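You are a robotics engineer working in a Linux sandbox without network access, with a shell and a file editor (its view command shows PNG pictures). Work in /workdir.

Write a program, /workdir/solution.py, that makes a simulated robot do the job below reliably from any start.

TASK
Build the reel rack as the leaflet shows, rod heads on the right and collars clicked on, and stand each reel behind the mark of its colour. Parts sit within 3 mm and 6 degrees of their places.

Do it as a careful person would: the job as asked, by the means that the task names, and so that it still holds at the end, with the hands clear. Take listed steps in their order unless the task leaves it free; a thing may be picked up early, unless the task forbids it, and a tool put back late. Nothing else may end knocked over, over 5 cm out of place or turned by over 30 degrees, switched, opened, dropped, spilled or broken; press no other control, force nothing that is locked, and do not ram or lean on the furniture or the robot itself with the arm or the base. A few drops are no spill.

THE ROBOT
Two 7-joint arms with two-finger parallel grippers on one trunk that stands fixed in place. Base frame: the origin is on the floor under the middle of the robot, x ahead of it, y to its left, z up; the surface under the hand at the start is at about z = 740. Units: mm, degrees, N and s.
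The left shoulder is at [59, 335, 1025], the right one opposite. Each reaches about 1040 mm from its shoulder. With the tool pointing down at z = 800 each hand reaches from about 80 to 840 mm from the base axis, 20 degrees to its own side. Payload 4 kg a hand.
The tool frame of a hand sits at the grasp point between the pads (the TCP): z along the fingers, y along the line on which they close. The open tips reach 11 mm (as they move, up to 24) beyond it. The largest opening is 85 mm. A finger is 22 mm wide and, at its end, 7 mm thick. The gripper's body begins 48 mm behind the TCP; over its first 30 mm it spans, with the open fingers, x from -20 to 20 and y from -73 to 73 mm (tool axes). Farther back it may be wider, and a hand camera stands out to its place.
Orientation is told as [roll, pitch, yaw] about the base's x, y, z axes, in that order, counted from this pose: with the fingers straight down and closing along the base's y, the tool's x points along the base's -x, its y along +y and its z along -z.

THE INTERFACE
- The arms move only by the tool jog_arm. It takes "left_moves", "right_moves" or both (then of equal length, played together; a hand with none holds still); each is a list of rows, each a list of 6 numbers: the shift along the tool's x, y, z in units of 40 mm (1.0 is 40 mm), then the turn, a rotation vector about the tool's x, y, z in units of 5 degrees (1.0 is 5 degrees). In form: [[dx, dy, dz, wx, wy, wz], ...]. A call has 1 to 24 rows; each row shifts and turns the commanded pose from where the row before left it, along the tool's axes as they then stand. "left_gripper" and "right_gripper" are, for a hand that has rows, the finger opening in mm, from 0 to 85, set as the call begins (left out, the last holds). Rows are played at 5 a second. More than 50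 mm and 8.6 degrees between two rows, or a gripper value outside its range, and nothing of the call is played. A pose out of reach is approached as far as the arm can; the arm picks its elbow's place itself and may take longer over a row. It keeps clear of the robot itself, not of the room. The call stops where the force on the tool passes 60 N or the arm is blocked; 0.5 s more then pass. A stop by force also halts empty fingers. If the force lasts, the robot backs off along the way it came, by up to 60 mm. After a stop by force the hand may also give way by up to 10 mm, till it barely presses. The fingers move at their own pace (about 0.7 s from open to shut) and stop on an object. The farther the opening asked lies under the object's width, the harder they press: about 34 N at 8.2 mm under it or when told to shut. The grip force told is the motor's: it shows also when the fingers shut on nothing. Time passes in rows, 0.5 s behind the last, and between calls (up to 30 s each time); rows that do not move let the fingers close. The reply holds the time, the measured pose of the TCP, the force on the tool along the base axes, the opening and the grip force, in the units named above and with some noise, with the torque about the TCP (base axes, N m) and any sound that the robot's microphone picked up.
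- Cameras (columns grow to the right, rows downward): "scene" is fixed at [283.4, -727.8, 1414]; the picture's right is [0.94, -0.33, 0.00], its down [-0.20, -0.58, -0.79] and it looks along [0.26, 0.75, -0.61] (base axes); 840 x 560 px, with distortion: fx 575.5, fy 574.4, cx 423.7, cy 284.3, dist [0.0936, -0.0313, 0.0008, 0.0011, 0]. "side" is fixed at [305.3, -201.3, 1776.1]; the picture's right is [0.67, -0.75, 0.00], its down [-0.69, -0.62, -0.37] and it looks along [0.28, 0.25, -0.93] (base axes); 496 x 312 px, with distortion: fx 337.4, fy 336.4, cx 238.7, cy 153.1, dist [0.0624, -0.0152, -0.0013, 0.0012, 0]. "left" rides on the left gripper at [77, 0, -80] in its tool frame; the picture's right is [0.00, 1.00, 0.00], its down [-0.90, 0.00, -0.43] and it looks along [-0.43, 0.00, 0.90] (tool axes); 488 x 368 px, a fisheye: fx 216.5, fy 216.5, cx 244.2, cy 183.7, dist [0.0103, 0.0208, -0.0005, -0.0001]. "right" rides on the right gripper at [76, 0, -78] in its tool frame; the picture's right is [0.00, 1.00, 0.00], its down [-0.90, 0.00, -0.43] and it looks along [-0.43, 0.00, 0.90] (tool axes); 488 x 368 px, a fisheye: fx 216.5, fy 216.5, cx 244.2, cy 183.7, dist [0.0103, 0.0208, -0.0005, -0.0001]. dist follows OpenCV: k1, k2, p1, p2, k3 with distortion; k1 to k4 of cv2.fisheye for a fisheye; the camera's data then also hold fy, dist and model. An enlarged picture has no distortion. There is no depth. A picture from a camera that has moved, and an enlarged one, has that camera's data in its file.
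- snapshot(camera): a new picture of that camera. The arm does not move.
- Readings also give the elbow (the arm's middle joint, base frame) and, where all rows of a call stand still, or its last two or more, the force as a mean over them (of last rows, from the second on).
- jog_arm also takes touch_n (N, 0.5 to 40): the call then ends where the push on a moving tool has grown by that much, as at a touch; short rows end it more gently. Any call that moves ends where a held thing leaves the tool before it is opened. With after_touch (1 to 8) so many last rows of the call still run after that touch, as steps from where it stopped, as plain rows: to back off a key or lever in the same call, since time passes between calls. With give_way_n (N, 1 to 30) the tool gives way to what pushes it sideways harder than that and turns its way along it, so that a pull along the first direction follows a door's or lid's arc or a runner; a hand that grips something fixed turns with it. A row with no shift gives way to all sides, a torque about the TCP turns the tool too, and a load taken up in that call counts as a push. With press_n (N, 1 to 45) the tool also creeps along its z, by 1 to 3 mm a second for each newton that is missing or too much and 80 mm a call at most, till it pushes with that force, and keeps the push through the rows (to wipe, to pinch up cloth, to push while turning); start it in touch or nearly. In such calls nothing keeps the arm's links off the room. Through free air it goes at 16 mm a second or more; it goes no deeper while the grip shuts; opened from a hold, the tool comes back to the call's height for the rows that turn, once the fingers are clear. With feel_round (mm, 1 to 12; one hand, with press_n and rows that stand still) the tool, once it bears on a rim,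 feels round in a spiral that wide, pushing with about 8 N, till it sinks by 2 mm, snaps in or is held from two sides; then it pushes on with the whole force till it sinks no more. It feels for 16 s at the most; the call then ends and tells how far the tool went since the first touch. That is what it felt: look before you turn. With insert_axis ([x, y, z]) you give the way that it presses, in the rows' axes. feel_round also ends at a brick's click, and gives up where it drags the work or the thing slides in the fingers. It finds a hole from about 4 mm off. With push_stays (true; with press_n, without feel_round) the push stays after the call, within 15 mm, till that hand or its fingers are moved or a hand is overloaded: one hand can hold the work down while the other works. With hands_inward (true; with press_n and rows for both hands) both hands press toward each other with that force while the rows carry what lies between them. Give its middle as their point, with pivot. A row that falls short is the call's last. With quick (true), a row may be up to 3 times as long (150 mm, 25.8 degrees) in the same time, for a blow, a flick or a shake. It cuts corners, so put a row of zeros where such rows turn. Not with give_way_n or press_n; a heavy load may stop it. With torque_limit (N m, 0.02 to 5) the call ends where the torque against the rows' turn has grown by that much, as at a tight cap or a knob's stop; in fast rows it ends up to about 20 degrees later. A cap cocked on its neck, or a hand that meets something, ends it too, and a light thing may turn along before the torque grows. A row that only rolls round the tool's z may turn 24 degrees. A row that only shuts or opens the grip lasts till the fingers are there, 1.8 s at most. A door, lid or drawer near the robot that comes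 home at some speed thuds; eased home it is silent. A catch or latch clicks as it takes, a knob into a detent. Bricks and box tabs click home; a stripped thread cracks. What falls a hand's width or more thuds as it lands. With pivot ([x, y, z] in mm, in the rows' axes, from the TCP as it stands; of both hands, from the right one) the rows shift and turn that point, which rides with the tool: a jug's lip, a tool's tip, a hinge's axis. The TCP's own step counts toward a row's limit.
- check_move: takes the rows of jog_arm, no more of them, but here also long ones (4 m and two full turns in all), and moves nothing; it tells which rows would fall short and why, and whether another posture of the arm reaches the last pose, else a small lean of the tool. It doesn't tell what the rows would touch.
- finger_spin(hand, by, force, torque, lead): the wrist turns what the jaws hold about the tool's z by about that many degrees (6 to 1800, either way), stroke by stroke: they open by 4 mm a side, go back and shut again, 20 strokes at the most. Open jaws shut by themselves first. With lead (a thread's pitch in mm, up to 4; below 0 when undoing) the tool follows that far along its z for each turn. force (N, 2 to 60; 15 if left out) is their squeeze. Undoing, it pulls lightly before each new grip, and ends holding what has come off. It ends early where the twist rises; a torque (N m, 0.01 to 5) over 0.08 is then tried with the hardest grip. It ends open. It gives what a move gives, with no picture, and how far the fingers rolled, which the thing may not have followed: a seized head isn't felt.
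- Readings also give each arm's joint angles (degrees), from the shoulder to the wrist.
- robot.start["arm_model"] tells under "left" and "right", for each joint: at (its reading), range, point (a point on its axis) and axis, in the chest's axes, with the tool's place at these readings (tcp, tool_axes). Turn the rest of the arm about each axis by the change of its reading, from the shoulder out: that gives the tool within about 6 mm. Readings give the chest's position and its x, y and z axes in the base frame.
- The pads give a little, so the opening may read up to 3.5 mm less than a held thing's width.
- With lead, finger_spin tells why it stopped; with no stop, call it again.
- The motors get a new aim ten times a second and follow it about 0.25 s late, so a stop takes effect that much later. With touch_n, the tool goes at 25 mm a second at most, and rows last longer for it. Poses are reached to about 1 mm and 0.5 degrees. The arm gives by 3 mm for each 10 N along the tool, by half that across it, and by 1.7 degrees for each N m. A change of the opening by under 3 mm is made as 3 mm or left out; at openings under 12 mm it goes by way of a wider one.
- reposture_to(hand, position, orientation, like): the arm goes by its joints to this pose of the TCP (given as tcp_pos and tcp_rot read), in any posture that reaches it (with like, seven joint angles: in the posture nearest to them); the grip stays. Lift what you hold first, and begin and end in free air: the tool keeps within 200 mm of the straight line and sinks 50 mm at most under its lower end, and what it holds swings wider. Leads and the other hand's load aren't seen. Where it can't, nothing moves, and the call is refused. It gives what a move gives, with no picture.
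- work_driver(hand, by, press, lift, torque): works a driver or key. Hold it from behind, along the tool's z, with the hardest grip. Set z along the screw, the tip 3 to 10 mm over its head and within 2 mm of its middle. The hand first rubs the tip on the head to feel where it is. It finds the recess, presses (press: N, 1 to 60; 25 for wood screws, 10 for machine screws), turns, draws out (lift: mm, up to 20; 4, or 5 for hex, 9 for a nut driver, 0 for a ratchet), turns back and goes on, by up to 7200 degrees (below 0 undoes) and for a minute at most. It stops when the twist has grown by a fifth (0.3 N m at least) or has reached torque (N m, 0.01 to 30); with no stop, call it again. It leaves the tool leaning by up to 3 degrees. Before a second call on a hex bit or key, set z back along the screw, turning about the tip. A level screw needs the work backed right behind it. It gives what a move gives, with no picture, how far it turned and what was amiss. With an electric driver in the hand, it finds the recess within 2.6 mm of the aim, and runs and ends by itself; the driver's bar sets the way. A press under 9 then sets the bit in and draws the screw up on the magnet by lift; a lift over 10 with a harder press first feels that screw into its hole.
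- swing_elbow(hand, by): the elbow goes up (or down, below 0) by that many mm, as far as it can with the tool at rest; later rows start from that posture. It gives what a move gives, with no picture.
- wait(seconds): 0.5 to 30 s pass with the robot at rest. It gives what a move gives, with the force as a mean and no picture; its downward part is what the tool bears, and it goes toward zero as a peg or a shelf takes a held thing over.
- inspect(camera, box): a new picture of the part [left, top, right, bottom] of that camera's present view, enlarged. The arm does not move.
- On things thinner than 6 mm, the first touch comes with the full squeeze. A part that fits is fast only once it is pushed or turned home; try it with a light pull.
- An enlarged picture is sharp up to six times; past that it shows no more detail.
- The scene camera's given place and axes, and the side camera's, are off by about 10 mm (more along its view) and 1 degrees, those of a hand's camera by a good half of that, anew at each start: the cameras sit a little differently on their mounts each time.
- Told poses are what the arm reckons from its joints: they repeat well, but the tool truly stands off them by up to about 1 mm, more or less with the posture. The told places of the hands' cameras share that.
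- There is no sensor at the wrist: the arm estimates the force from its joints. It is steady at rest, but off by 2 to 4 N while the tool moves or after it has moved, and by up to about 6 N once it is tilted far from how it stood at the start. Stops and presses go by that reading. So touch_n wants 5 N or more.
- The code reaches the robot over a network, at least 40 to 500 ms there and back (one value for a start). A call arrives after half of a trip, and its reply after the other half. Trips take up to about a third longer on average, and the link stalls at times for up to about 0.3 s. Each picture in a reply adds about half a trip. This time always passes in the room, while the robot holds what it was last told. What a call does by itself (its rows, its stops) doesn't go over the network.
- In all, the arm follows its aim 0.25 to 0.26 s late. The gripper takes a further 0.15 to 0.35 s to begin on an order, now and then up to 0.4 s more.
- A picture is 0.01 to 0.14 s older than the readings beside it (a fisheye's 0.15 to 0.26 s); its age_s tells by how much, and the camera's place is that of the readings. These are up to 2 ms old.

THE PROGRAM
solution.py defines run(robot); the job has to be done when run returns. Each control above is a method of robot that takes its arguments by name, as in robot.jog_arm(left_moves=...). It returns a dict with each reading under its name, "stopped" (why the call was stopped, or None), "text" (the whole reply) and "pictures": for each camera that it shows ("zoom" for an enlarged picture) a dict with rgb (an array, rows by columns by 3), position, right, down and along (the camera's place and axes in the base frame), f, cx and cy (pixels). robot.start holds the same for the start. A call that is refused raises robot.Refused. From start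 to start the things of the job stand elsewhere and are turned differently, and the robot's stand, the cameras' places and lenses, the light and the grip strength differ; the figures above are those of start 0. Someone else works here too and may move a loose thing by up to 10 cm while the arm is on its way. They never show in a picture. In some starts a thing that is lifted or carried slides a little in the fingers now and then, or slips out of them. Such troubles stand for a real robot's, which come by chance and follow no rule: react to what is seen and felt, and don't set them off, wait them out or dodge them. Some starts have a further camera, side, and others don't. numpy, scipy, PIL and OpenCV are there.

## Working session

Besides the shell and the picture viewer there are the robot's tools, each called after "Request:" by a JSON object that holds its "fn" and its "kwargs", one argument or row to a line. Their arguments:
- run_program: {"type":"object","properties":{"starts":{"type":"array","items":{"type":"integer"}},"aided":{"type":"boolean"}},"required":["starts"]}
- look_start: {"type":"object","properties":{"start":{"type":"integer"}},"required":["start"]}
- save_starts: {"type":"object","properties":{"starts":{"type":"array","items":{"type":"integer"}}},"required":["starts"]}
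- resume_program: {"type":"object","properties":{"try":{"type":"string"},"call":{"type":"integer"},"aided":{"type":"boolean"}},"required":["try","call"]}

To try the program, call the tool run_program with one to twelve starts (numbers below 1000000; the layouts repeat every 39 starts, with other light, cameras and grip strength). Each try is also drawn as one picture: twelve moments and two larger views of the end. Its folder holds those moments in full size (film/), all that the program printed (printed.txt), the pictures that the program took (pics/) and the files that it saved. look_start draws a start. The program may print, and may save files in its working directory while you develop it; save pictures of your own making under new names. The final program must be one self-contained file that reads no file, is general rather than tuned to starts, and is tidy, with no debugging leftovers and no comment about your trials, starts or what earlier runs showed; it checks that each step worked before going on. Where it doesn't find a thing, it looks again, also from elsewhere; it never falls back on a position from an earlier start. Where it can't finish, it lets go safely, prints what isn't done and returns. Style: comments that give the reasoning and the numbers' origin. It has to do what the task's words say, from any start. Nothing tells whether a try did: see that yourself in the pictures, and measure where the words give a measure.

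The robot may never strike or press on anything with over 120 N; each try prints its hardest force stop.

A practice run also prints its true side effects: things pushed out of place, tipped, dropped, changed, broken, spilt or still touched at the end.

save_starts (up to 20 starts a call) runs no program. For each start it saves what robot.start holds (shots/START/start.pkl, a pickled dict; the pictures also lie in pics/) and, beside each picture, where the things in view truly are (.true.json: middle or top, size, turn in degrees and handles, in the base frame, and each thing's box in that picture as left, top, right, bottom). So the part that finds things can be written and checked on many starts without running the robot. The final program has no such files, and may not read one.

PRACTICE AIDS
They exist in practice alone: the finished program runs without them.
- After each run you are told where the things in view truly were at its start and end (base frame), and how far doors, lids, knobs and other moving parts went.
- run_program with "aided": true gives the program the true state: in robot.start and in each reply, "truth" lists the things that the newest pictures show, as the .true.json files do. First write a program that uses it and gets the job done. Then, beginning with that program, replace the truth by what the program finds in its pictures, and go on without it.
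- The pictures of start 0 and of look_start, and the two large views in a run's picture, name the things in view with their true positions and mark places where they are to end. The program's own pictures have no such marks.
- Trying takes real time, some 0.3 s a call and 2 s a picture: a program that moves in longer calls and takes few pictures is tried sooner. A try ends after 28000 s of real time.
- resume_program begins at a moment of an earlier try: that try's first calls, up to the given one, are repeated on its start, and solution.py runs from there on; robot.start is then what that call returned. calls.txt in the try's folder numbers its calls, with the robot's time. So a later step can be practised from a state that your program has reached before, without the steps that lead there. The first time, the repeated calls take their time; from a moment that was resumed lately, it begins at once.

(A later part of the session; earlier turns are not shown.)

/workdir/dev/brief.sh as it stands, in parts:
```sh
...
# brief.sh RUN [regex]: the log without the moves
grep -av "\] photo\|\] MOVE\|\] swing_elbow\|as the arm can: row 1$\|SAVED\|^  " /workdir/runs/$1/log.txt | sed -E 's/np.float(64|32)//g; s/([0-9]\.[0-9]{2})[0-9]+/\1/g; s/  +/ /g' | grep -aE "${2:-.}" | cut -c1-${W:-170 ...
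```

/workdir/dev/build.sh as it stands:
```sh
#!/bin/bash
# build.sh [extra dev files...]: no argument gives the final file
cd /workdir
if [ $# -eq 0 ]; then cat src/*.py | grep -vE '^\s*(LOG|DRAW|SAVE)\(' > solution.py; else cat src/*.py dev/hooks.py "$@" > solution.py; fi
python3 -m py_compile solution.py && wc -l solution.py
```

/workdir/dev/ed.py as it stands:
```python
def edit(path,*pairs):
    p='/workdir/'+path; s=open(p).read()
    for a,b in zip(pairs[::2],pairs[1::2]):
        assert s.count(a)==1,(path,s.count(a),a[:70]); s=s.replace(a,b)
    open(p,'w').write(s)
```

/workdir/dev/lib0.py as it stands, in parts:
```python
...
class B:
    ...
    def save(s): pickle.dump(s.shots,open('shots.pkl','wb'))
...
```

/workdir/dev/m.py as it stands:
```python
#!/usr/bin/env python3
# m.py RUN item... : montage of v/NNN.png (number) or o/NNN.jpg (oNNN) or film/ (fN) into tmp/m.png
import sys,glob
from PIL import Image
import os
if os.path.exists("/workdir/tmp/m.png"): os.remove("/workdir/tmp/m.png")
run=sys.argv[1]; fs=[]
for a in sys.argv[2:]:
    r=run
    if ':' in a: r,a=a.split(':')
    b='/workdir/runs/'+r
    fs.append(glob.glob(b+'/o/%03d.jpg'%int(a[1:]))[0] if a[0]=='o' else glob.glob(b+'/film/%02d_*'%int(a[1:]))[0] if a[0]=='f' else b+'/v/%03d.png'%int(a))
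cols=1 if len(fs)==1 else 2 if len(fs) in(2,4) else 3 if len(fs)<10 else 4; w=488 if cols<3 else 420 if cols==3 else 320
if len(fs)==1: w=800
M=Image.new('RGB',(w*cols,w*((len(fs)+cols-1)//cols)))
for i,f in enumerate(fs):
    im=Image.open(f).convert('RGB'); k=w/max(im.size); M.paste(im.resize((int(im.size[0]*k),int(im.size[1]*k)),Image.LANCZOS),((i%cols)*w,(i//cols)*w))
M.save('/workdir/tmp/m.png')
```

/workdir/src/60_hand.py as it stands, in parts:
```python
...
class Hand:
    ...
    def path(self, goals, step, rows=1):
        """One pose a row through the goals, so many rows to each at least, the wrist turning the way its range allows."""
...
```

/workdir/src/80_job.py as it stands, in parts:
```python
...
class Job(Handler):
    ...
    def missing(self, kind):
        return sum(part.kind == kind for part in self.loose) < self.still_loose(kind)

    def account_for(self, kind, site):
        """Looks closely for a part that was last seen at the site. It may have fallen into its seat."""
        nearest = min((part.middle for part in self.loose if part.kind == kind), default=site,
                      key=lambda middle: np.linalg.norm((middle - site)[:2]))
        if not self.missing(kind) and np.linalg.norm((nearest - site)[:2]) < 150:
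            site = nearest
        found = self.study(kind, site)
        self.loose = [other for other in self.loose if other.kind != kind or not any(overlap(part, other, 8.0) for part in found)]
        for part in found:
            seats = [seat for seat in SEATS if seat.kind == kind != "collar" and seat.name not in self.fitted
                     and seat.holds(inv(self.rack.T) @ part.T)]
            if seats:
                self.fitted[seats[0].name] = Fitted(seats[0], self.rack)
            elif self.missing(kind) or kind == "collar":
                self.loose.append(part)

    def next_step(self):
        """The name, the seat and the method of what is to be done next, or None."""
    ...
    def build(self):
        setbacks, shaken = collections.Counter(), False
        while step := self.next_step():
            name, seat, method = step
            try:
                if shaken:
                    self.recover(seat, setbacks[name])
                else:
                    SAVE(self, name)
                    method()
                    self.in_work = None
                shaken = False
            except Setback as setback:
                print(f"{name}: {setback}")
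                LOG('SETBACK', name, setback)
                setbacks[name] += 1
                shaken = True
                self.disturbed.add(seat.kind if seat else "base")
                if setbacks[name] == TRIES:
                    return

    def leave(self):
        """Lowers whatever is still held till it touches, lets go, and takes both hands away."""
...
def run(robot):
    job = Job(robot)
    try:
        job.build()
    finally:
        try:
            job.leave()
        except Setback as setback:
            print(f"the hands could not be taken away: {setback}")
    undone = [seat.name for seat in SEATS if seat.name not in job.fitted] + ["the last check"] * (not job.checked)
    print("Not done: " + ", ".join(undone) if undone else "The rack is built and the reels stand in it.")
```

```bash
cd /workdir && grep -a "\] study" runs/0{19,2,3}*/log.txt | sed -E 's/np.float(64|32)//g; s/array//g; s/  +/ /g; s/true .*//; s/runs\///; s/log.txt//' | cut -c1-230
```

```text
019_start23/:[267 516s] study collar [719.81 -31.89 748.64] [(0, ([719., -33., 749.]), 1.0)] 
019_start23/:[338 658s] study collar [606.14 147.77 748.34] [(0, ([607., 148., 749.]), 1.0), (1, ([605., 159., 772.]), 0.45)] 
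019_start23/:[425 815s] study green [686.33 152.78 790.93] [(0, ([686., 152., 791.]), 1.0)] 
019_start40/:[305 573s] study collar [819.03 67.08 748.63] [(0, ([819., 68., 749.]), 1.0), (1, ([815., 77., 768.]), 0.5)] 
019_start40/:[330 655s] study collar [819.74 67.22 748.51] [(0, ([819., 67., 749.]), 0.99), (1, ([815., 77., 767.]), 0.48)] 
019_start40/:[356 738s] study collar [819.53 67.18 748.53] [(0, ([819., 67., 749.]), 0.96), (1, ([815., 77., 767.]), 0.47)] 
019_start40/:[389 838s] study collar [628.66 337.63 748.23] [(1, ([627., 337., 748.]), 0.8), (1, ([631., 392., 748.]), 0.8), (1, ([621., 380., 772.]), 0.43)] 
019_start40/:[418 926s] study collar [632.01 393.16 748.24] [(1, ([625., 447., 748.]), 0.81), (1, ([630., 393., 748.]), 0.79), (1, ([627., 338., 748.]), 0.74)] 
019_start40/:[448 1016s] study collar [627.17 449.07 748.25] [(1, ([629., 502., 748.]), 0.8), (1, ([625., 448., 748.]), 0.79), (1, ([630., 393., 748.]), 0.76)] 
019_start42/:[268 563s] study collar [526.9 32.96 748.3 ] [(0, ([527., 33., 749.]), 0.99)] 
019_start42/:[446 901s] study blue [678.56 338.66 791.07] [(0, ([678., 336., 791.]), 1.0)] 
019_start42/:[504 1038s] study yellow [537.45 -82.4 790.98] [(0, ([538., -81., 791.]), 1.0)] 
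019_start48/:[122 258s] study divider [ 542.32 -113.14 771.02] [(0, ([ 542., -113., 771.]), 1.0), (1, ([501., -82., 843.]), 0.53)] 
019_start48/:[232 477s] study rod [ 724.8 -237.29 758.07] [(0, ([ 727., -235., 747.]), 0.87), (0, ([ 779., -232., 747.]), 0.86), (0, ([ 750., -233., 800.]), 0.56), (0, ([ 708., -231., 801.]), 0.52)] 
019_start48/:[261 576s] study rod [ 724.37 -235.83 758.13] [(0, ([ 727., -235., 747.]), 0.88), (0, ([ 779., -232., 747.]), 0.86), (0, ([ 747., -231., 802.]), 0.55), (0, ([ 703., -230., 809.]), 0.5)] 
019_start48/:[367 831s] study rod [ 453.17 -161.71 774.57] [(0, ([ 348., -193., 801.]), 0.09), (0, ([ 303., -193., 775.]), 0.05), (0, ([ 493., -249., 816.]), 0.03), (0, ([ 480., -171., 798.]), 0.02), (0, ([525., -70., 812.]), 0.02
019_start48/:[373 854s] study rod [ 385.17 -161.99 774.62] [(0, ([ 340., -196., 798.]), 0.09), (0, ([ 295., -183., 781.]), 0.06), (0, ([ 345., -254., 775.]), 0.02)] 
019_start48/:[398 932s] study rod [ 453.17 -161.71 774.57] [(0, ([ 314., -221., 747.]), 0.01), (0, ([ 321., -193., 795.]), 0.07), (0, ([ 337., -198., 769.]), 0.05), (0, ([519., -70., 804.]), 0.04)] 
019_start48/:[404 954s] study rod [ 385.17 -161.99 774.62] [(0, ([ 341., -197., 797.]), 0.09), (0, ([ 279., -170., 809.]), 0.06), (0, ([ 374., -251., 794.]), 0.06), (0, ([ 466., -246., 786.]), 0.05), (0, ([ 288., -186., 787.]), 0.
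019_start48/:[430 1033s] study rod [ 453.17 -161.71 774.57] [(0, ([ 311., -223., 747.]), 0.02), (0, ([ 325., -194., 807.]), 0.07), (0, ([ 478., -174., 803.]), 0.02), (0, ([ 335., -186., 760.]), 0.02)] 
019_start48/:[436 1056s] study rod [ 385.17 -161.99 774.62] [(0, ([ 342., -198., 806.]), 0.11), (0, ([ 281., -176., 806.]), 0.06), (0, ([ 376., -253., 801.]), 0.05), (0, ([ 296., -181., 787.]), 0.05)] 
019_start48/:[465 1142s] study rod [ 453.17 -161.71 774.57] [(0, ([ 471., -164., 745.]), 0.25), (0, ([ 325., -194., 808.]), 0.08), (0, ([ 315., -222., 747.]), 0.01), (0, ([520., -70., 805.]), 0.03), (0, ([ 358., -239., 771.]), 0.0
019_start48/:[471 1164s] study rod [ 385.17 -161.99 774.62] [(0, ([ 340., -196., 810.]), 0.09), (0, ([ 337., -205., 747.]), 0.01), (0, ([ 279., -173., 807.]), 0.06), (0, ([ 295., -178., 792.]), 0.05)] 
019_start48/:[479 1191s] study rod [ 554.22 -616.77 757.93] [(0, ([ 611., -646., 747.]), 0.15), (0, ([ 611., -654., 770.]), 0.19)] 
019_start48/:[509 1278s] study rod [ 385.17 -161.99 774.62] [(0, ([ 339., -196., 810.]), 0.08), (0, ([ 343., -215., 747.]), 0.01), (0, ([ 295., -178., 788.]), 0.07), (0, ([ 475., -244., 786.]), 0.04), (0, ([ 472., -247., 816.]), 0
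019_start48/:[516 1303s] study rod [ 554.22 -616.77 757.93] [] 
019_start48/:[524 1323s] study rod [ 555.85 -615.89 757.88] [] 
020_start40/:[338 656s] study green [501.33 97.4 790.95] [(0, ([501., 96., 793.]), 1.0)] 
020_start40/:[379 778s] study red [544.52 175.32 791.05] [(0, ([544., 175., 793.]), 1.0)] 
020_start40/:[419 900s] study yellow [340.91 99.37 790.99] [(0, ([341., 98., 793.]), 1.0)] 
020_start40/:[444 990s] study collar [819.88 66.97 748.38] [(0, ([819., 67., 749.]), 0.98)] 
020_start40/:[470 1073s] study collar [819.75 66.94 748.52] [(0, ([819., 68., 749.]), 0.99), (1, ([816., 77., 767.]), 0.47)] 
020_start40/:[498 1162s] study collar [628.75 337.32 748.25] [(1, ([627., 337., 748.]), 0.8), (1, ([630., 392., 748.]), 0.81)] 
021_start40/:[339 654s] study green [501.55 179.64 791.06] [(0, ([502., 179., 793.]), 1.0)] 
021_start40/:[378 773s] study red [582. 20.14 790.95] [(0, ([581., 20., 793.]), 1.0)] 
022_start41/:[303 624s] study rod [ 453.97 -333.12 746.65] [(0, ([ 454., -334., 747.]), 0.86), (0, ([ 436., -321., 789.]), 0.49)] 
022_start41/:[328 706s] study rod [ 453.26 -336.98 746.62] [(0, ([ 454., -335., 747.]), 0.87)] 
022_start44/:[264 535s] study collar [785.31 70.24 748.62] [(0, ([786., 70., 749.]), 1.0), (0, ([781., 18., 749.]), 1.0)] 
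022_start45/:[309 582s] study collar [496.39 85.12 748.66] [(0, ([497., 85., 749.]), 1.0), (1, ([495., 96., 772.]), 0.44)] 
022_start46/:[98 201s] study divider [530.15 45.88 770.93] [(0, ([531., 46., 771.]), 1.0), (1, ([524., 89., 850.]), 0.39), (1, ([499., 33., 794.]), 0.32)] 
022_start46/:[352 672s] study collar [401.63 31.84 748.64] [(0, ([402., 33., 749.]), 1.0), (1, ([392., 27., 768.]), 0.43)] 
022_start46/:[485 893s] study blue [719.85 449.99 792.99] [(0, ([720., 447., 793.]), 1.0)] 
022_start46/:[518 969s] study blue [715.26 447.16 852.27] [(1, ([725., 484., 773.]), 0.99)] 
022_start46/:[557 1060s] study yellow [501.07 181.14 790.94] [(0, ([502., 180., 793.]), 1.0)] 
022_start46/:[582 1129s] study blue [723.12 484.74 773.3 ] [(0, ([726., 484., 772.]), 1.0)] 
022_start46/:[609 1201s] study blue [723.35 485.22 772.63] [(0, ([725., 485., 772.]), 1.0)] 
022_start46/:[635 1272s] study blue [723.23 484.63 772.58] [(1, ([726., 484., 773.]), 1.0)] 
022_start48/:[96 220s] study divider [542.1 -62.02 770.94] [(0, ([542., -62., 771.]), 1.0), (1, ([514., -80., 793.]), 0.34)] 
022_start48/:[298 636s] study collar [496.4 146.35 748.65] [(0, ([497., 146., 749.]), 1.0), (1, ([488., 138., 772.]), 0.46)] 
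022_start48/:[430 886s] study green [699.15 110.76 792.79] [(0, ([700., 111., 793.]), 1.0)] 
022_start48/:[538 1092s] study yellow [716.94 308.09 793.06] [(0, ([717., 308., 793.]), 1.0)] 
023_start50/:[191 376s] study rod [ 560.74 -279.89 757.99] [(0, ([ 608., -292., 758.]), 0.78), (0, ([ 560., -280., 758.]), 0.75)] 
023_start50/:[219 468s] study rod [ 561.06 -280.6 757.97] [(0, ([ 560., -280., 758.]), 0.85), (0, ([ 608., -292., 758.]), 0.82)] 
023_start50/:[247 560s] study rod [ 561.72 -280.39 758.17] [(0, ([ 609., -292., 758.]), 0.75), (0, ([ 560., -279., 758.]), 0.71)] 
023_start50/:[275 649s] study rod [ 561.05 -280.43 758.05] [(0, ([ 561., -280., 757.]), 0.81), (0, ([ 609., -292., 758.]), 0.8)] 
023_start50/:[303 740s] study rod [ 561.73 -280.91 757.5 ] [(0, ([ 609., -292., 758.]), 0.79), (0, ([ 560., -279., 758.]), 0.7)] 
023_start50/:[330 830s] study rod [ 560.94 -280.95 757.99] [(0, ([ 608., -292., 758.]), 0.79), (0, ([ 560., -279., 758.]), 0.69)] 
023_start53/:[314 596s] study collar [507.38 163.61 748.36] [(0, ([508., 163., 749.]), 1.0), (1, ([500., 155., 771.]), 0.46)] 
023_start54/:[296 608s] study collar [453.01 78.03 748.65] [(0, ([453., 78., 749.]), 1.0)] 
023_start54/:[334 711s] study collar [398.67 4.17 748.34] [(1, ([400., 4., 748.]), 1.0)] 
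023_start54/:[398 843s] study collar [398.71 3.62 748.28] [(1, ([400., 4., 748.]), 1.0)] 
023_start54/:[425 925s] study collar [398.98 3.65 748.3 ] [(1, ([400., 4., 748.]), 1.0)] 
023_start54/:[451 1004s] study collar [398.97 3.62 748.31] [(1, ([400., 4., 748.]), 1.0)] 
023_start54/:[478 1085s] study collar [399.27 3.97 748.29] [(1, ([400., 4., 748.]), 1.0)] 
023_start54/:[506 1168s] study collar [627.25 538.01 748.3 ] [(1, ([627., 537., 748.]), 0.8), (1, ([630., 592., 748.]), 0.8)] 
023_start54/:[535 1254s] study collar [399.2 3.64 748.33] [(1, ([400., 4., 748.]), 1.0)] 
025_start54/:[403 857s] study collar [399.13 4.79 748.27] [(1, ([400., 5., 748.]), 1.0), (1, ([403., -12., 723.]), 0.49)] 
026_start50/:[288 574s] study collar [712.1 -23.8 748.61] [(0, ([713., -25., 749.]), 1.0), (1, ([705., -30., 764.]), 0.49)] 
026_start50/:[324 673s] study collar [686.62 173.98 748.63] [(0, ([687., 173., 749.]), 0.72)] 
026_start57/:[195 438s] study divider [557.81 199.9 770.68] [(0, ([559., 199., 771.]), 1.0), (1, ([553., 244., 851.]), 0.4), (1, ([526., 178., 805.]), 0.34)] 
026_start57/:[282 659s] study rod [ 472.43 -336.3 746.53] [(0, ([ 472., -333., 747.]), 0.85)] 
026_start57/:[398 931s] study collar [461.46 80.02 748.68] [(0, ([463., 81., 749.]), 1.0), (1, ([455., 73., 771.]), 0.49)] 
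026_start59/:[145 318s] study divider [411.76 -99.55 803.57] [(0, ([ 412., -100., 780.]), 0.83)] 
026_start59/:[202 464s] study divider [509.53 283.26 770.91] [(0, ([511., 283., 771.]), 1.0)] 
026_start59/:[373 852s] study collar [378.06 20.78 748.66] [(0, ([378., 21., 749.]), 0.99), (1, ([376., 32., 772.]), 0.44)] 
026_start59/:[537 1161s] study yellow [699.6 202.69 793.16] [(0, ([700., 203., 791.]), 0.98)] 
027_start56/:[381 732s] study green [520.27 140.64 750.01] [(1, ([520., 140., 750.]), 0.97)] 
028_start56/:[381 734s] study green [519.43 143.31 750.03] [(1, ([519., 142., 750.]), 0.97)] 
029_start62/:[266 554s] study collar [710.19 82.69 748.72] [(0, ([710., 83., 749.]), 0.93), (1, ([707., 95., 774.]), 0.4)] 
029_start62/:[323 680s] study collar [604.95 146. 748.44] [(0, ([605., 146., 749.]), 0.98), (1, ([603., 156., 770.]), 0.45)] 
029_start81/:[174 399s] study divider [ 544.73 -137.79 770.92] [(0, ([ 544., -137., 771.]), 1.0)] 
029_start81/:[420 955s] study red [526.33 9.59 792.83] [(0, ([527., 10., 791.]), 0.99)] 
029_start81/:[476 1093s] study blue [552.87 332.56 792.85] [(0, ([554., 332., 793.]), 1.0)] 
029_start82/:[347 749s] study guide [739.24 118. 750.02] [(0, ([739., 118., 750.]), 0.97)] 
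030_start83/:[256 498s] study collar [781.48 17.26 748.62] [(0, ([795., 87., 749.]), 1.0), (0, ([780., 17., 749.]), 1.0)] 
030_start85/:[272 558s] study rod [ 452.05 -349.14 746.54] [(0, ([ 450., -348., 747.]), 0.9)] 
030_start86/:[291 570s] study collar [727.1 22.17 748.63] [(0, ([727., 21., 749.]), 1.0), (1, ([724., 33., 772.]), 0.45)] 
030_start87/:[195 395s] study divider [529.02 200.62 770.9 ] [(0, ([530., 201., 771.]), 1.0), (1, ([524., 245., 851.]), 0.4), (1, ([497., 180., 803.]), 0.3)] 
030_start90/:[293 573s] study collar [611.48 65.39 748.64] [(0, ([611., 65., 749.]), 0.96)] 
031_start92/:[272 509s] study collar [532.51 191.2 748.62] [(0, ([533., 191., 749.]), 1.0), (1, ([523., 184., 771.]), 0.43)] 
031_start92/:[402 750s] study green [630.03 34.27 792.83] [(0, ([630., 34., 792.]), 0.99)] 
031_start97/:[357 733s] study guide [ 530.47 -295.49 749.96] [(0, ([ 530., -297., 750.]), 0.96)] 
031_start97/:[389 841s] study guide [530.91 611.28 749.9 ] [(1, ([536., 645., 747.]), 0.62), (0, ([523., 651., 777.]), 0.53)] 
```

```bash
cd /workdir/dev && cat exp_job.py && cat > p1.py <<'E'
from ed import edit
edit('src/80_job.py','''            elif self.missing(kind) or kind == "collar":
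                self.loose.append(part)
''','''            else:
                self.loose.append(part)
''','''            except Setback as setback:
                print(f"{name}: {setback}")
''','''            except (Setback, ValueError) as setback:  # a fit fails with the latter if a picture shows too little
                print(f"{name}: {setback}")
''','''    try:
        job.build()
    finally:
        try:
            job.leave()
        except Setback as setback:
            print(f"the hands could not be taken away: {setback}")
''','''    for name, stage in (("building", job.build), ("taking the hands away", job.leave)):
        try:
            stage()
        except Exception as error:  # whatever went wrong, the hands still have to let go
            print(f"{name} broke off: {error!r}")
''')
E
python3 p1.py; cd ..; dev/build.sh dev/exp_job.py
```

```text
def run(robot):
    job=RESUME(robot)
    try:
        if job is None: job=Job(robot)
        _state['job']=job
        try: job.build()
        finally: job.leave()
        print('undone',[s.name for s in SEATS if s.name not in job.fitted],'checked',job.checked)
    except Exception as e:
        LOG(_tb.format_exc()); print('FAIL',_state['n'],repr(e)[:200])
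    print('cpu %.0f'%_tm.process_time())
2132 solution.py
```

Request:
{"fn": "run_program", "kwargs": {
  "starts": [99,100,101,102,103,117,118,119]
}}

```text
start 99: the program ran to its end; ended at 1003 s after 488 calls; force stops 0; side effects: none; picture: runs/032_start99/film.png
truly, at the start (base frame, mm): reel rack base middle [478.0, -44.0, 763.0], turned 44.0 degrees; black divider middle [408.0, 341.0, 771.0], turned -72.0 degrees; black divider middle [535.0, 335.0, 771.0], turned -119.0 degrees; black divider middle [403.0, 168.0, 771.0], turned -108.0 degrees; black divider middle [502.0, 240.0, 771.0], turned -75.0 degrees; black divider middle [523.0, 111.0, 771.0], turned -81.0 degrees; steel rod middle [664.0, -296.0, 758.0], turned 23.0 degrees; steel rod middle [709.0, -275.0, 758.0], turned 23.0 degrees; grey tape guide middle [772.0, 106.0, 750.0], turned -92.0 degrees; blue reel middle [672.0, 337.0, 793.0], turned 34.0 degrees; yellow reel middle [670.0, 287.0, 793.0], turned 34.0 degrees; red reel middle [668.0, 236.0, 793.0], turned 34.0 degrees; green reel middle [666.0, 185.0, 793.0], turned 34.0 degrees; orange collar middle [629.0, -23.0, 749.0], turned 97.0 degrees; orange collar middle [687.0, 53.0, 749.0], turned 48.0 degrees; rod rest middle [687.0, -286.0, 750.0], turned -64.0 degrees
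truly, at the end (base frame, mm): reel rack base middle [406.0, -102.0, 763.0], turned -89.0 degrees; black divider middle [424.0, -174.0, 781.0], turned -89.0 degrees; black divider middle [424.0, -138.0, 781.0], turned -89.0 degrees; black divider middle [422.0, -64.0, 781.0], turned -89.0 degrees; black divider middle [423.0, -101.0, 781.0], turned -89.0 degrees; black divider middle [421.0, -27.0, 781.0], turned -89.0 degrees; steel rod middle [389.0, -105.0, 773.0], turned -179.0 degrees; steel rod middle [457.0, -103.0, 773.0], turned 1.0 degrees; grey tape guide middle [357.0, -103.0, 768.0], turned 91.0 degrees; blue reel middle [423.0, -120.0, 816.0], turned 15.0 degrees; yellow reel middle [424.0, -156.0, 816.0], turned 4.0 degrees; red reel middle [422.0, -83.0, 816.0], turned 2.0 degrees; green reel middle [421.0, -46.0, 816.0], turned 2.0 degrees; orange collar middle [454.0, 2.0, 773.0], turned 2.0 degrees; orange collar middle [386.0, 1.0, 773.0], turned -179.0 degrees; blue servo middle [507.0, 437.0, 757.0], turned -93.0 degrees
front collar: the collar has moved
undone [] checked True
cpu 75

start 100: the program ran to its end; ended at 831 s after 471 calls; force stops 0; side effects: none; picture: runs/032_start100/film.png
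truly, at the start (base frame, mm): reel rack base middle [532.0, 10.0, 763.0], turned 166.0 degrees; black divider middle [571.0, 370.0, 771.0], turned -72.0 degrees; black divider middle [529.0, 291.0, 771.0], turned -76.0 degrees; black divider middle [484.0, 241.0, 771.0], turned -98.0 degrees; black divider middle [511.0, 200.0, 771.0], turned -95.0 degrees; black divider middle [571.0, 139.0, 771.0], turned -102.0 degrees; steel rod middle [580.0, -282.0, 758.0], turned 24.0 degrees; steel rod middle [625.0, -260.0, 758.0], turned 24.0 degrees; grey tape guide middle [740.0, -228.0, 750.0], turned 83.0 degrees; blue reel middle [701.0, 337.0, 793.0], turned 35.0 degrees; yellow reel middle [700.0, 286.0, 793.0], turned 35.0 degrees; red reel middle [698.0, 235.0, 793.0], turned 35.0 degrees; green reel middle [697.0, 185.0, 793.0], turned 35.0 degrees; orange collar middle [675.0, 98.0, 749.0], turned 104.0 degrees; orange collar middle [737.0, 80.0, 749.0], turned 45.0 degrees; blue servo middle [507.0, 437.0, 757.0], turned -93.0 degrees
truly, at the end (base frame, mm): reel rack base middle [402.0, -99.0, 763.0], turned -90.0 degrees; black divider middle [418.0, -173.0, 781.0], turned -90.0 degrees; black divider middle [419.0, -136.0, 781.0], turned -90.0 degrees; black divider middle [418.0, -100.0, 781.0], turned -90.0 degrees; black divider middle [419.0, -63.0, 781.0], turned -90.0 degrees; black divider middle [419.0, -26.0, 781.0], turned -90.0 degrees; steel rod middle [384.0, -102.0, 773.0], turned -180.0 degrees; steel rod middle [452.0, -103.0, 773.0], turned 180.0 degrees; grey tape guide middle [353.0, -99.0, 768.0], turned -90.0 degrees; blue reel middle [418.0, -118.0, 816.0], turned -179.0 degrees; yellow reel middle [418.0, -154.0, 816.0],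 turned 79.0 degrees; red reel middle [419.0, -82.0, 816.0], turned -179.0 degrees; green reel middle [419.0, -45.0, 816.0], turned 179.0 degrees; orange collar middle [453.0, 2.0, 773.0], turned 180.0 degrees; orange collar middle [385.0, 3.0, 773.0], turned 180.0 degrees; blue servo middle [507.0, 437.0, 757.0], turned -93.0 degrees
undone [] checked True
cpu 53

start 101: the program ran to its end; ended at 882 s after 461 calls; force stops 0; side effects: none; picture: runs/032_start101/film.png
truly, at the start (base frame, mm): reel rack base middle [497.0, -9.0, 763.0], turned 151.0 degrees; black divider middle [490.0, 458.0, 771.0], turned -66.0 degrees; black divider middle [473.0, 383.0, 771.0], turned -92.0 degrees; black divider middle [461.0, 335.0, 771.0], turned -90.0 degrees; black divider middle [535.0, 195.0, 771.0], turned -84.0 degrees; black divider middle [532.0, 266.0, 771.0], turned -88.0 degrees; steel rod middle [675.0, -193.0, 758.0], turned -22.0 degrees; steel rod middle [723.0, -209.0, 758.0], turned -22.0 degrees; grey tape guide middle [672.0, 52.0, 750.0], turned 99.0 degrees; blue reel middle [709.0, 371.0, 793.0], turned 38.0 degrees; yellow reel middle [711.0, 320.0, 793.0], turned 38.0 degrees; red reel middle [713.0, 269.0, 793.0], turned 38.0 degrees; green reel middle [715.0, 219.0, 793.0], turned 38.0 degrees; orange collar middle [605.0, 147.0, 749.0], turned 74.0 degrees; orange collar middle [759.0, 32.0, 749.0], turned 67.0 degrees; blue servo middle [507.0, 537.0, 757.0], turned -93.0 degrees
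truly, at the end (base frame, mm): reel rack base middle [403.0, -100.0, 763.0], turned -90.0 degrees; black divider middle [420.0, -174.0, 781.0], turned -90.0 degrees; black divider middle [419.0, -136.0, 781.0], turned -90.0 degrees; black divider middle [420.0, -100.0, 781.0], turned -90.0 degrees; black divider middle [419.0, -26.0, 781.0], turned -90.0 degrees; black divider middle [420.0, -63.0, 781.0], turned -90.0 degrees; steel rod middle [454.0, -103.0, 773.0], turned 0.0 degrees; steel rod middle [386.0, -103.0, 773.0], turned 0.0 degrees; grey tape guide middle [353.0, -100.0, 768.0], turned -90.0 degrees; blue reel middle [419.0, -118.0, 816.0], turned -180.0 degrees; yellow reel middle [420.0, -155.0, 816.0], turned 2.0 degrees; red reel middle [419.0, -81.0, 816.0], turned 180.0 degrees; green reel middle [420.0, -45.0, 816.0], turned 0.0 degrees; orange collar middle [386.0, 2.0, 773.0], turned 0.0 degrees; orange collar middle [454.0, 2.0, 773.0], turned 0.0 degrees; blue servo middle [507.0, 537.0, 757.0], turned -93.0 degrees
undone [] checked True
cpu 54

start 102: the program ran to its end; ended at 853 s after 459 calls; force stops 0; side effects: none; picture: runs/032_start102/film.png
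truly, at the start (base frame, mm): reel rack base middle [555.0, -254.0, 763.0], turned 3.0 degrees; black divider middle [596.0, 326.0, 771.0], turned -107.0 degrees; black divider middle [496.0, 271.0, 771.0], turned -100.0 degrees; black divider middle [451.0, 119.0, 771.0], turned -97.0 degrees; black divider middle [564.0, 186.0, 771.0], turned -80.0 degrees; black divider middle [581.0, 59.0, 771.0], turned -58.0 degrees; steel rod middle [735.0, -274.0, 758.0], turned 1.0 degrees; steel rod middle [785.0, -271.0, 758.0], turned 1.0 degrees; grey tape guide middle [568.0, -75.0, 750.0], turned -1.0 degrees; blue reel middle [733.0, 254.0, 793.0], turned 41.0 degrees; yellow reel middle [738.0, 204.0, 793.0], turned 41.0 degrees; red reel middle [742.0, 153.0, 793.0], turned 41.0 degrees; green reel middle [746.0, 103.0, 793.0], turned 41.0 degrees; orange collar middle [740.0, -94.0, 749.0], turned 50.0 degrees; orange collar middle [785.0, -91.0, 749.0], turned 61.0 degrees; rod rest middle [760.0, -273.0, 750.0], turned -87.0 degrees
truly, at the end (base frame, mm): reel rack base middle [393.0, -100.0, 763.0], turned -90.0 degrees; black divider middle [410.0, -173.0, 781.0], turned -90.0 degrees; black divider middle [410.0, -137.0, 781.0], turned -90.0 degrees; black divider middle [410.0, -63.0, 781.0], turned -90.0 degrees; black divider middle [410.0, -100.0, 781.0], turned -90.0 degrees; black divider middle [410.0, -26.0, 781.0], turned -90.0 degrees; steel rod middle [444.0, -103.0, 773.0], turned 0.0 degrees; steel rod middle [376.0, -103.0, 773.0], turned 0.0 degrees; grey tape guide middle [343.0, -99.0, 768.0], turned -90.0 degrees; blue reel middle [410.0, -118.0, 816.0], turned 19.0 degrees; yellow reel middle [410.0, -155.0, 816.0], turned -179.0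 degrees; red reel middle [410.0, -82.0, 816.0], turned 180.0 degrees; green reel middle [410.0, -44.0, 816.0], turned 180.0 degrees; orange collar middle [444.0, 2.0, 773.0], turned 0.0 degrees; orange collar middle [376.0, 2.0, 773.0], turned 0.0 degrees; blue servo middle [560.0, 443.0, 757.0], turned -81.0 degrees
undone [] checked True
cpu 55

start 103: the program ran to its end; ended at 909 s after 461 calls; force stops 0; side effects: none; picture: runs/032_start103/film.png
truly, at the start (base frame, mm): reel rack base middle [488.0, -31.0, 763.0], turned 169.0 degrees; black divider middle [532.0, 408.0, 771.0], turned -109.0 degrees; black divider middle [578.0, 335.0, 771.0], turned -77.0 degrees; black divider middle [473.0, 164.0, 771.0], turned -82.0 degrees; black divider middle [662.0, 138.0, 771.0], turned -89.0 degrees; black divider middle [526.0, 244.0, 771.0], turned -67.0 degrees; steel rod middle [723.0, -214.0, 758.0], turned -15.0 degrees; steel rod middle [772.0, -225.0, 758.0], turned -15.0 degrees; grey tape guide middle [714.0, -35.0, 750.0], turned -23.0 degrees; blue reel middle [764.0, 396.0, 793.0], turned 27.0 degrees; yellow reel middle [756.0, 346.0, 793.0], turned 27.0 degrees; red reel middle [748.0, 296.0, 793.0], turned 27.0 degrees; green reel middle [740.0, 246.0, 793.0], turned 27.0 degrees; orange collar middle [716.0, 82.0, 749.0], turned 98.0 degrees; orange collar middle [750.0, 40.0, 749.0], turned 86.0 degrees; blue servo middle [557.0, 487.0, 757.0], turned -93.0 degrees
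truly, at the end (base frame, mm): reel rack base middle [404.0, -101.0, 763.0], turned -89.0 degrees; black divider middle [422.0, -175.0, 781.0], turned -89.0 degrees; black divider middle [421.0, -138.0, 781.0], turned -89.0 degrees; black divider middle [419.0, -28.0, 781.0], turned -89.0 degrees; black divider middle [419.0, -64.0, 781.0], turned -89.0 degrees; black divider middle [420.0, -101.0, 781.0], turned -89.0 degrees; steel rod middle [454.0, -104.0, 773.0], turned -179.0 degrees; steel rod middle [386.0, -104.0, 773.0], turned -179.0 degrees; grey tape guide middle [355.0, -103.0, 768.0], turned -89.0 degrees; blue reel middle [421.0, -119.0, 816.0], turned -179.0 degrees; yellow reel middle [422.0, -155.0, 816.0], turned -178.0 degrees; red reel middle [420.0, -83.0, 816.0], turned 172.0 degrees; green reel middle [419.0, -46.0, 816.0], turned 180.0 degrees; orange collar middle [384.0, 1.0, 773.0], turned -179.0 degrees; orange collar middle [452.0, 1.0, 773.0], turned -179.0 degrees; blue servo middle [557.0, 487.0, 757.0], turned -93.0 degrees
undone [] checked True
cpu 53

start 117: the program ran to its end; ended at 882 s after 452 calls; force stops 0; side effects: none; picture: runs/032_start117/film.png
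truly, at the start (base frame, mm): reel rack base middle [461.0, -59.0, 763.0], turned 34.0 degrees; black divider middle [560.0, 359.0, 771.0], turned -59.0 degrees; black divider middle [401.0, 211.0, 771.0], turned -76.0 degrees; black divider middle [396.0, 125.0, 771.0], turned -70.0 degrees; black divider middle [535.0, 210.0, 771.0], turned -117.0 degrees; black divider middle [546.0, 101.0, 771.0], turned -68.0 degrees; steel rod middle [538.0, -313.0, 758.0], turned 24.0 degrees; steel rod middle [583.0, -291.0, 758.0], turned 24.0 degrees; grey tape guide middle [640.0, -14.0, 750.0], turned -79.0 degrees; blue reel middle [695.0, 312.0, 793.0], turned 42.0 degrees; yellow reel middle [700.0, 261.0, 793.0], turned 42.0 degrees; red reel middle [705.0, 211.0, 793.0], turned 42.0 degrees; green reel middle [710.0, 160.0, 793.0], turned 42.0 degrees; orange collar middle [703.0, 92.0, 749.0], turned 94.0 degrees; orange collar middle [723.0, 31.0, 749.0], turned 61.0 degrees; rod rest middle [561.0, -302.0, 750.0], turned -64.0 degrees
truly, at the end (base frame, mm): reel rack base middle [403.0, -100.0, 763.0], turned -91.0 degrees; black divider middle [418.0, -173.0, 781.0], turned -90.0 degrees; black divider middle [419.0, -100.0, 781.0], turned -91.0 degrees; black divider middle [419.0, -63.0, 781.0], turned -90.0 degrees; black divider middle [419.0, -137.0, 781.0], turned -90.0 degrees; black divider middle [419.0, -26.0, 781.0], turned -91.0 degrees; steel rod middle [385.0, -102.0, 773.0], turned 179.0 degrees; steel rod middle [453.0, -103.0, 773.0], turned 179.0 degrees; grey tape guide middle [353.0, -99.0, 768.0], turned 89.0 degrees; blue reel middle [419.0, -119.0, 816.0], turned 180.0 degrees; yellow reel middle [419.0, -155.0, 816.0], turned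 128.0 degrees; red reel middle [419.0, -82.0, 816.0], turned 179.0 degrees; green reel middle [420.0, -44.0, 816.0], turned 179.0 degrees; orange collar middle [386.0, 3.0, 773.0], turned 179.0 degrees; orange collar middle [454.0, 2.0, 773.0], turned 179.0 degrees; blue servo middle [507.0, 437.0, 757.0], turned -93.0 degrees
undone [] checked True
cpu 56

start 118: the program ran to its end; ended at 149 s after 109 calls; force stops 0; side effects: none; picture: runs/032_start118/film.png
truly, at the start (base frame, mm): reel rack base middle [564.0, -96.0, 763.0], turned 167.0 degrees; black divider middle [496.0, 239.0, 771.0], turned -111.0 degrees; black divider middle [579.0, 183.0, 771.0], turned -90.0 degrees; black divider middle [543.0, 145.0, 771.0], turned -93.0 degrees; black divider middle [544.0, 110.0, 771.0], turned -91.0 degrees; black divider middle [511.0, 32.0, 771.0], turned -93.0 degrees; steel rod middle [627.0, -319.0, 758.0], turned -29.0 degrees; steel rod middle [672.0, -341.0, 758.0], turned -29.0 degrees; grey tape guide middle [728.0, -137.0, 750.0], turned 82.0 degrees; blue reel middle [753.0, 213.0, 793.0], turned 23.0 degrees; yellow reel middle [742.0, 164.0, 793.0], turned 23.0 degrees; red reel middle [730.0, 114.0, 793.0], turned 23.0 degrees; green reel middle [719.0, 65.0, 793.0], turned 23.0 degrees; orange collar middle [776.0, -16.0, 749.0], turned 58.0 degrees; orange collar middle [791.0, -72.0, 749.0], turned 88.0 degrees; blue servo middle [557.0, 337.0, 757.0], turned -93.0 degrees
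truly, at the end (base frame, mm): reel rack base middle [564.0, -96.0, 763.0], turned 167.0 degrees; black divider middle [496.0, 239.0, 771.0], turned -111.0 degrees; black divider middle [579.0, 183.0, 771.0], turned -90.0 degrees; black divider middle [543.0, 145.0, 771.0], turned -93.0 degrees; black divider middle [544.0, 110.0, 771.0], turned -91.0 degrees; black divider middle [511.0, 32.0, 771.0], turned -93.0 degrees; steel rod middle [627.0, -319.0, 758.0], turned -29.0 degrees; steel rod middle [672.0, -341.0, 758.0], turned -29.0 degrees; grey tape guide middle [728.0, -137.0, 750.0], turned 82.0 degrees; blue reel middle [753.0, 213.0, 793.0], turned 23.0 degrees; yellow reel middle [742.0, 164.0, 793.0], turned 23.0 degrees; red reel middle [730.0, 114.0, 793.0], turned 23.0 degrees; green reel middle [719.0, 65.0, 793.0], turned 23.0 degrees; orange collar middle [776.0, -16.0, 749.0], turned 58.0 degrees; orange collar middle [791.0, -72.0, 749.0], turned 88.0 degrees; blue servo middle [554.0, 449.0, 757.0], turned -97.0 degrees
finding the parts: the base has moved
finding the parts: the base has moved
finding the parts: the base has moved
finding the parts: the base has moved
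finding the parts: the base has moved
finding the parts: the base has moved
finding the parts: the base has moved
undone ['divider 1', 'divider 2', 'divider 3', 'divider 4', 'divider 5', 'back rod', 'front rod', 'back collar', 'front collar', 'tape guide', 'green reel', 'red reel', 'blue reel', 'yellow reel'] checked False
cpu 30

start 119: the program ran to its end; ended at 870 s after 482 calls; force stops 0; side effects: none; picture: runs/032_start119/film.png
truly, at the start (base frame, mm): reel rack base middle [461.0, -55.0, 763.0], turned 77.0 degrees; black divider middle [496.0, 322.0, 771.0], turned -82.0 degrees; black divider middle [513.0, 282.0, 771.0], turned -87.0 degrees; black divider middle [525.0, 244.0, 771.0], turned -91.0 degrees; black divider middle [534.0, 213.0, 771.0], turned -91.0 degrees; black divider middle [426.0, 120.0, 771.0], turned -80.0 degrees; steel rod middle [609.0, -295.0, 758.0], turned -26.0 degrees; steel rod middle [655.0, -315.0, 758.0], turned -26.0 degrees; grey tape guide middle [655.0, -64.0, 750.0], turned 66.0 degrees; blue reel middle [664.0, 279.0, 793.0], turned 48.0 degrees; yellow reel middle [674.0, 230.0, 793.0], turned 48.0 degrees; red reel middle [684.0, 180.0, 793.0], turned 48.0 degrees; green reel middle [694.0, 130.0, 793.0], turned 48.0 degrees; orange collar middle [672.0, 45.0, 749.0], turned 62.0 degrees; orange collar middle [633.0, 62.0, 749.0], turned 82.0 degrees; reel tote middle [679.0, 205.0, 754.0], turned 101.0 degrees
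truly, at the end (base frame, mm): reel rack base middle [404.0, -100.0, 763.0], turned -90.0 degrees; black divider middle [421.0, -174.0, 781.0], turned -90.0 degrees; black divider middle [421.0, -136.0, 781.0], turned -89.0 degrees; black divider middle [421.0, -100.0, 781.0], turned -90.0 degrees; black divider middle [421.0, -64.0, 781.0], turned -90.0 degrees; black divider middle [420.0, -27.0, 781.0], turned -89.0 degrees; steel rod middle [455.0, -102.0, 773.0], turned -180.0 degrees; steel rod middle [387.0, -103.0, 773.0], turned 0.0 degrees; grey tape guide middle [355.0, -100.0, 768.0], turned -89.0 degrees; blue reel middle [421.0, -119.0, 816.0], turned -180.0 degrees; yellow reel middle [421.0, -156.0, 816.0], turned -170.0 degrees; red reel middle [421.0, -81.0, 816.0], turned -180.0 degrees; green reel middle [420.0, -44.0, 816.0], turned 3.0 degrees; orange collar middle [454.0, 3.0, 773.0], turned 1.0 degrees; orange collar middle [386.0, 2.0, 773.0], turned -180.0 degrees; blue servo middle [507.0, 437.0, 757.0], turned -93.0 degrees
front rod: stopped in row 10 (right hand): the held thing left the tool; the commanded pose is now the measured one
undone [] checked True
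cpu 88
```

```bash
cd /workdir; grep -a "\] photo\|SETBACK" runs/032_start118/log.txt | head -30 | cut -c1-120; python3 dev/m.py 032_start118 3 4 6 7 10 $(grep -a "\] photo" runs/032_start118/log.txt | awk -F'[][ ]' '$2>10 && $2<16 {print $2}')
```

```text
[2 3s] photo left calibrate/wide_views/_photo2 f=237
[3 3s] photo right calibrate/wide_views/_photo2 f=239
[5 6s] photo left calibrate/wide_views/_photo2 f=236
[6 6s] photo right calibrate/wide_views/_photo2 f=237
[9 12s] photo right build/calibrate/_photo2 f=353
[9 12s] SETBACK finding the parts the base has moved
[13 20s] photo left calibrate/wide_views/_photo2 f=235
[14 20s] photo right calibrate/wide_views/_photo2 f=237
[16 23s] photo left calibrate/wide_views/_photo2 f=236
[17 23s] photo right calibrate/wide_views/_photo2 f=236
[19 25s] photo left calibrate/wide_views/_photo2 f=236
[20 25s] photo right calibrate/wide_views/_photo2 f=238
[22 27s] photo left calibrate/wide_views/_photo2 f=237
[23 27s] photo right calibrate/wide_views/_photo2 f=235
[26 36s] photo right build/calibrate/_photo2 f=354
[26 36s] SETBACK finding the parts the base has moved
[29 42s] photo left calibrate/wide_views/_photo2 f=233
[30 42s] photo right calibrate/wide_views/_photo2 f=238
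[32 45s] photo left calibrate/wide_views/_photo2 f=236
[33 45s] photo right calibrate/wide_views/_photo2 f=236
[35 48s] photo left calibrate/wide_views/_photo2 f=236
[36 48s] photo right calibrate/wide_views/_photo2 f=236
[38 51s] photo left calibrate/wide_views/_photo2 f=237
[39 51s] photo right calibrate/wide_views/_photo2 f=236
[42 58s] photo right build/calibrate/_photo2 f=356
[44 62s] photo right build/calibrate/_photo2 f=344
[44 62s] SETBACK finding the parts the base has moved
[47 69s] photo left calibrate/wide_views/_photo2 f=237
[48 69s] photo right calibrate/wide_views/_photo2 f=238
[50 72s] photo left calibrate/wide_views/_photo2 f=236Traceback (most recent call last):
  File "/workdir/dev/m.py", line 17, in <module>
    im=Image.open(f).convert('RGB'); k=w/max(im.size); M.paste(im.resize((int(im.size[0]*k),int(im.size[1]*k)),Image.LANCZOS),((i%cols)*w,(i//cols)*w))
       ~~~~~~~~~~^^^
    fp = builtins.open(filename, "rb")
FileNotFoundError: [Errno 2] No such file or directory: '/workdir/runs/032_start118/v/004.png'
```

View /workdir/tmp/m.png

```text
The path /workdir/tmp/m.png does not exist. Please provide a valid path.
```

```bash
cd /workdir && python3 dev/m.py 032_start118 2 3 5 6 9 44
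```

```text
(no output)
```

View /workdir/tmp/m.png

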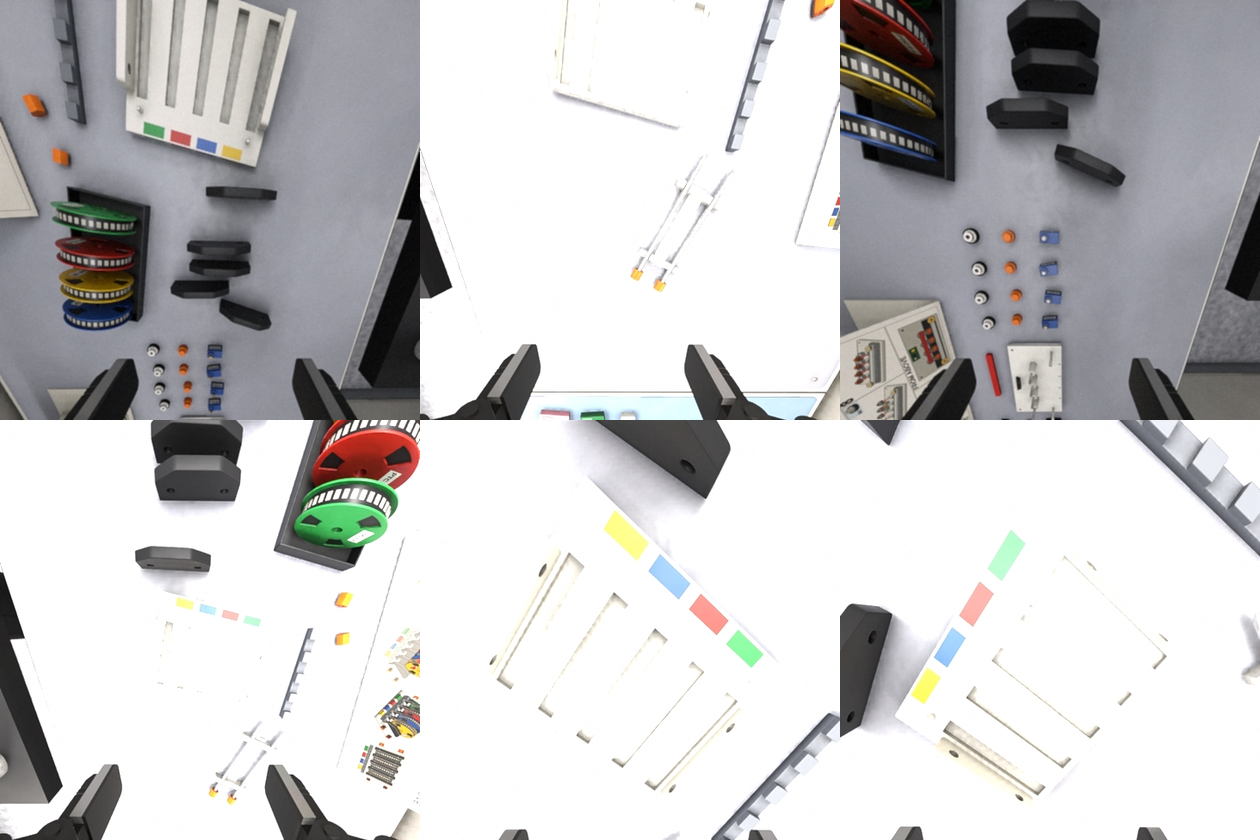

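```bash
cd /workdir && ls shots | tr '\n' ' '; ls runs/032_start118/pics | head -8; cat > dev/expo.py <<'E'
import pickle,glob,sys,numpy as np,cv2,os
rows=[]
for f in glob.glob('/workdir/shots/*/start.pkl'):
    st=pickle.load(open(f,'rb')); s=int(f.split('/')[-2])
    for h in('left','right'):
        rgb=st['pictures'][h]['rgb'][20:184,80:408]; g=rgb.mean(2)
        rows.append((np.percentile(g,60),(rgb.min(2)>=250).mean(),s,h))
for r in glob.glob('/workdir/runs/0[23]*'):
    s=int(r.split('start')[1])
    if os.path.exists(f'/workdir/shots/{s}'): continue
    for f in sorted(glob.glob(r+'/v/*.pkl'))[:2]:
        d=pickle.load(open(f,'rb')); rgb=cv2.imread(f[:-3]+'png'); g=rgb.mean(2)
        if 'wide' in d['tag']: rows.append((np.percentile(g,60),(rgb.min(2)>=250).mean(),s,d['hand']+'*'))
rows.sort(); print(len(rows))
for r in rows[:6]+rows[-int(sys.argv[1]):]: print('%.0f %.2f %d %s'%r,end=' | ')
print(np.percentile([r[0] for r in rows],[5,25,50,75,95]))
E
python3 dev/expo.py 14
```

```text
0 1 10 11 12 13 14 15 16 17 18 19 2 20 21 22 23 24 25 3 390 391 392 393 394 395 396 397 398 399 4 400 401 402 403 404 405 406 407 408 409 5 6 7 8 9 000_left.json
000_left.png
000_right.json
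000_right.png
000_scene.json
000_scene.png
000_side.json
000_side.png
198
126 0.00 398 left | 136 0.00 96 left* | 138 0.00 48 left* | 140 0.00 0 left | 140 0.00 48 right* | 142 0.00 89 right* | 207 0.01 8 right | 208 0.05 25 right | 209 0.00 3 right | 209 0.05 16 right | 210 0.04 20 left | 214 0.02 391 left | 217 0.03 23 left | 220 0.06 393 right | 224 0.06 6 right | 237 0.14 20 right | 247 0.09 50 right* | 247 0.10 50 right* | 252 0.41 395 right | 255 0.86 118 right* | [143.66666667 161.08333333 173.         187.16666667 209.38333333]
```

```bash
cd /workdir && python3 -c "
from PIL import Image
import numpy as np,json
b='runs/032_start118/pics/000_'
ims=[Image.open(b+n+'.png').convert('RGB') for n in('left','right','scene','side')]
M=Image.new('RGB',(976,740))
for i,im in enumerate(ims): im.thumbnail((488,370)); M.paste(im,((i%2)*488,(i//2)*370))
M.save('tmp/m.png')
"; cat runs/032_start118/pics/000_right.json
```

```text
{"position": [392.1, -273.3, 1172.4], "right": [-0.0019, 1.0, -0.0018], "down": [0.9028, 0.0024, 0.4299], "along": [0.4299, -0.0008, -0.9028], "f": 216.5, "cx": 244.2, "cy": 183.7, "fy": 216.5, "dist": [0.0103, 0.0208, -0.0005, -0.0001], "model": "fisheye", "age_s": 0.218}
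```

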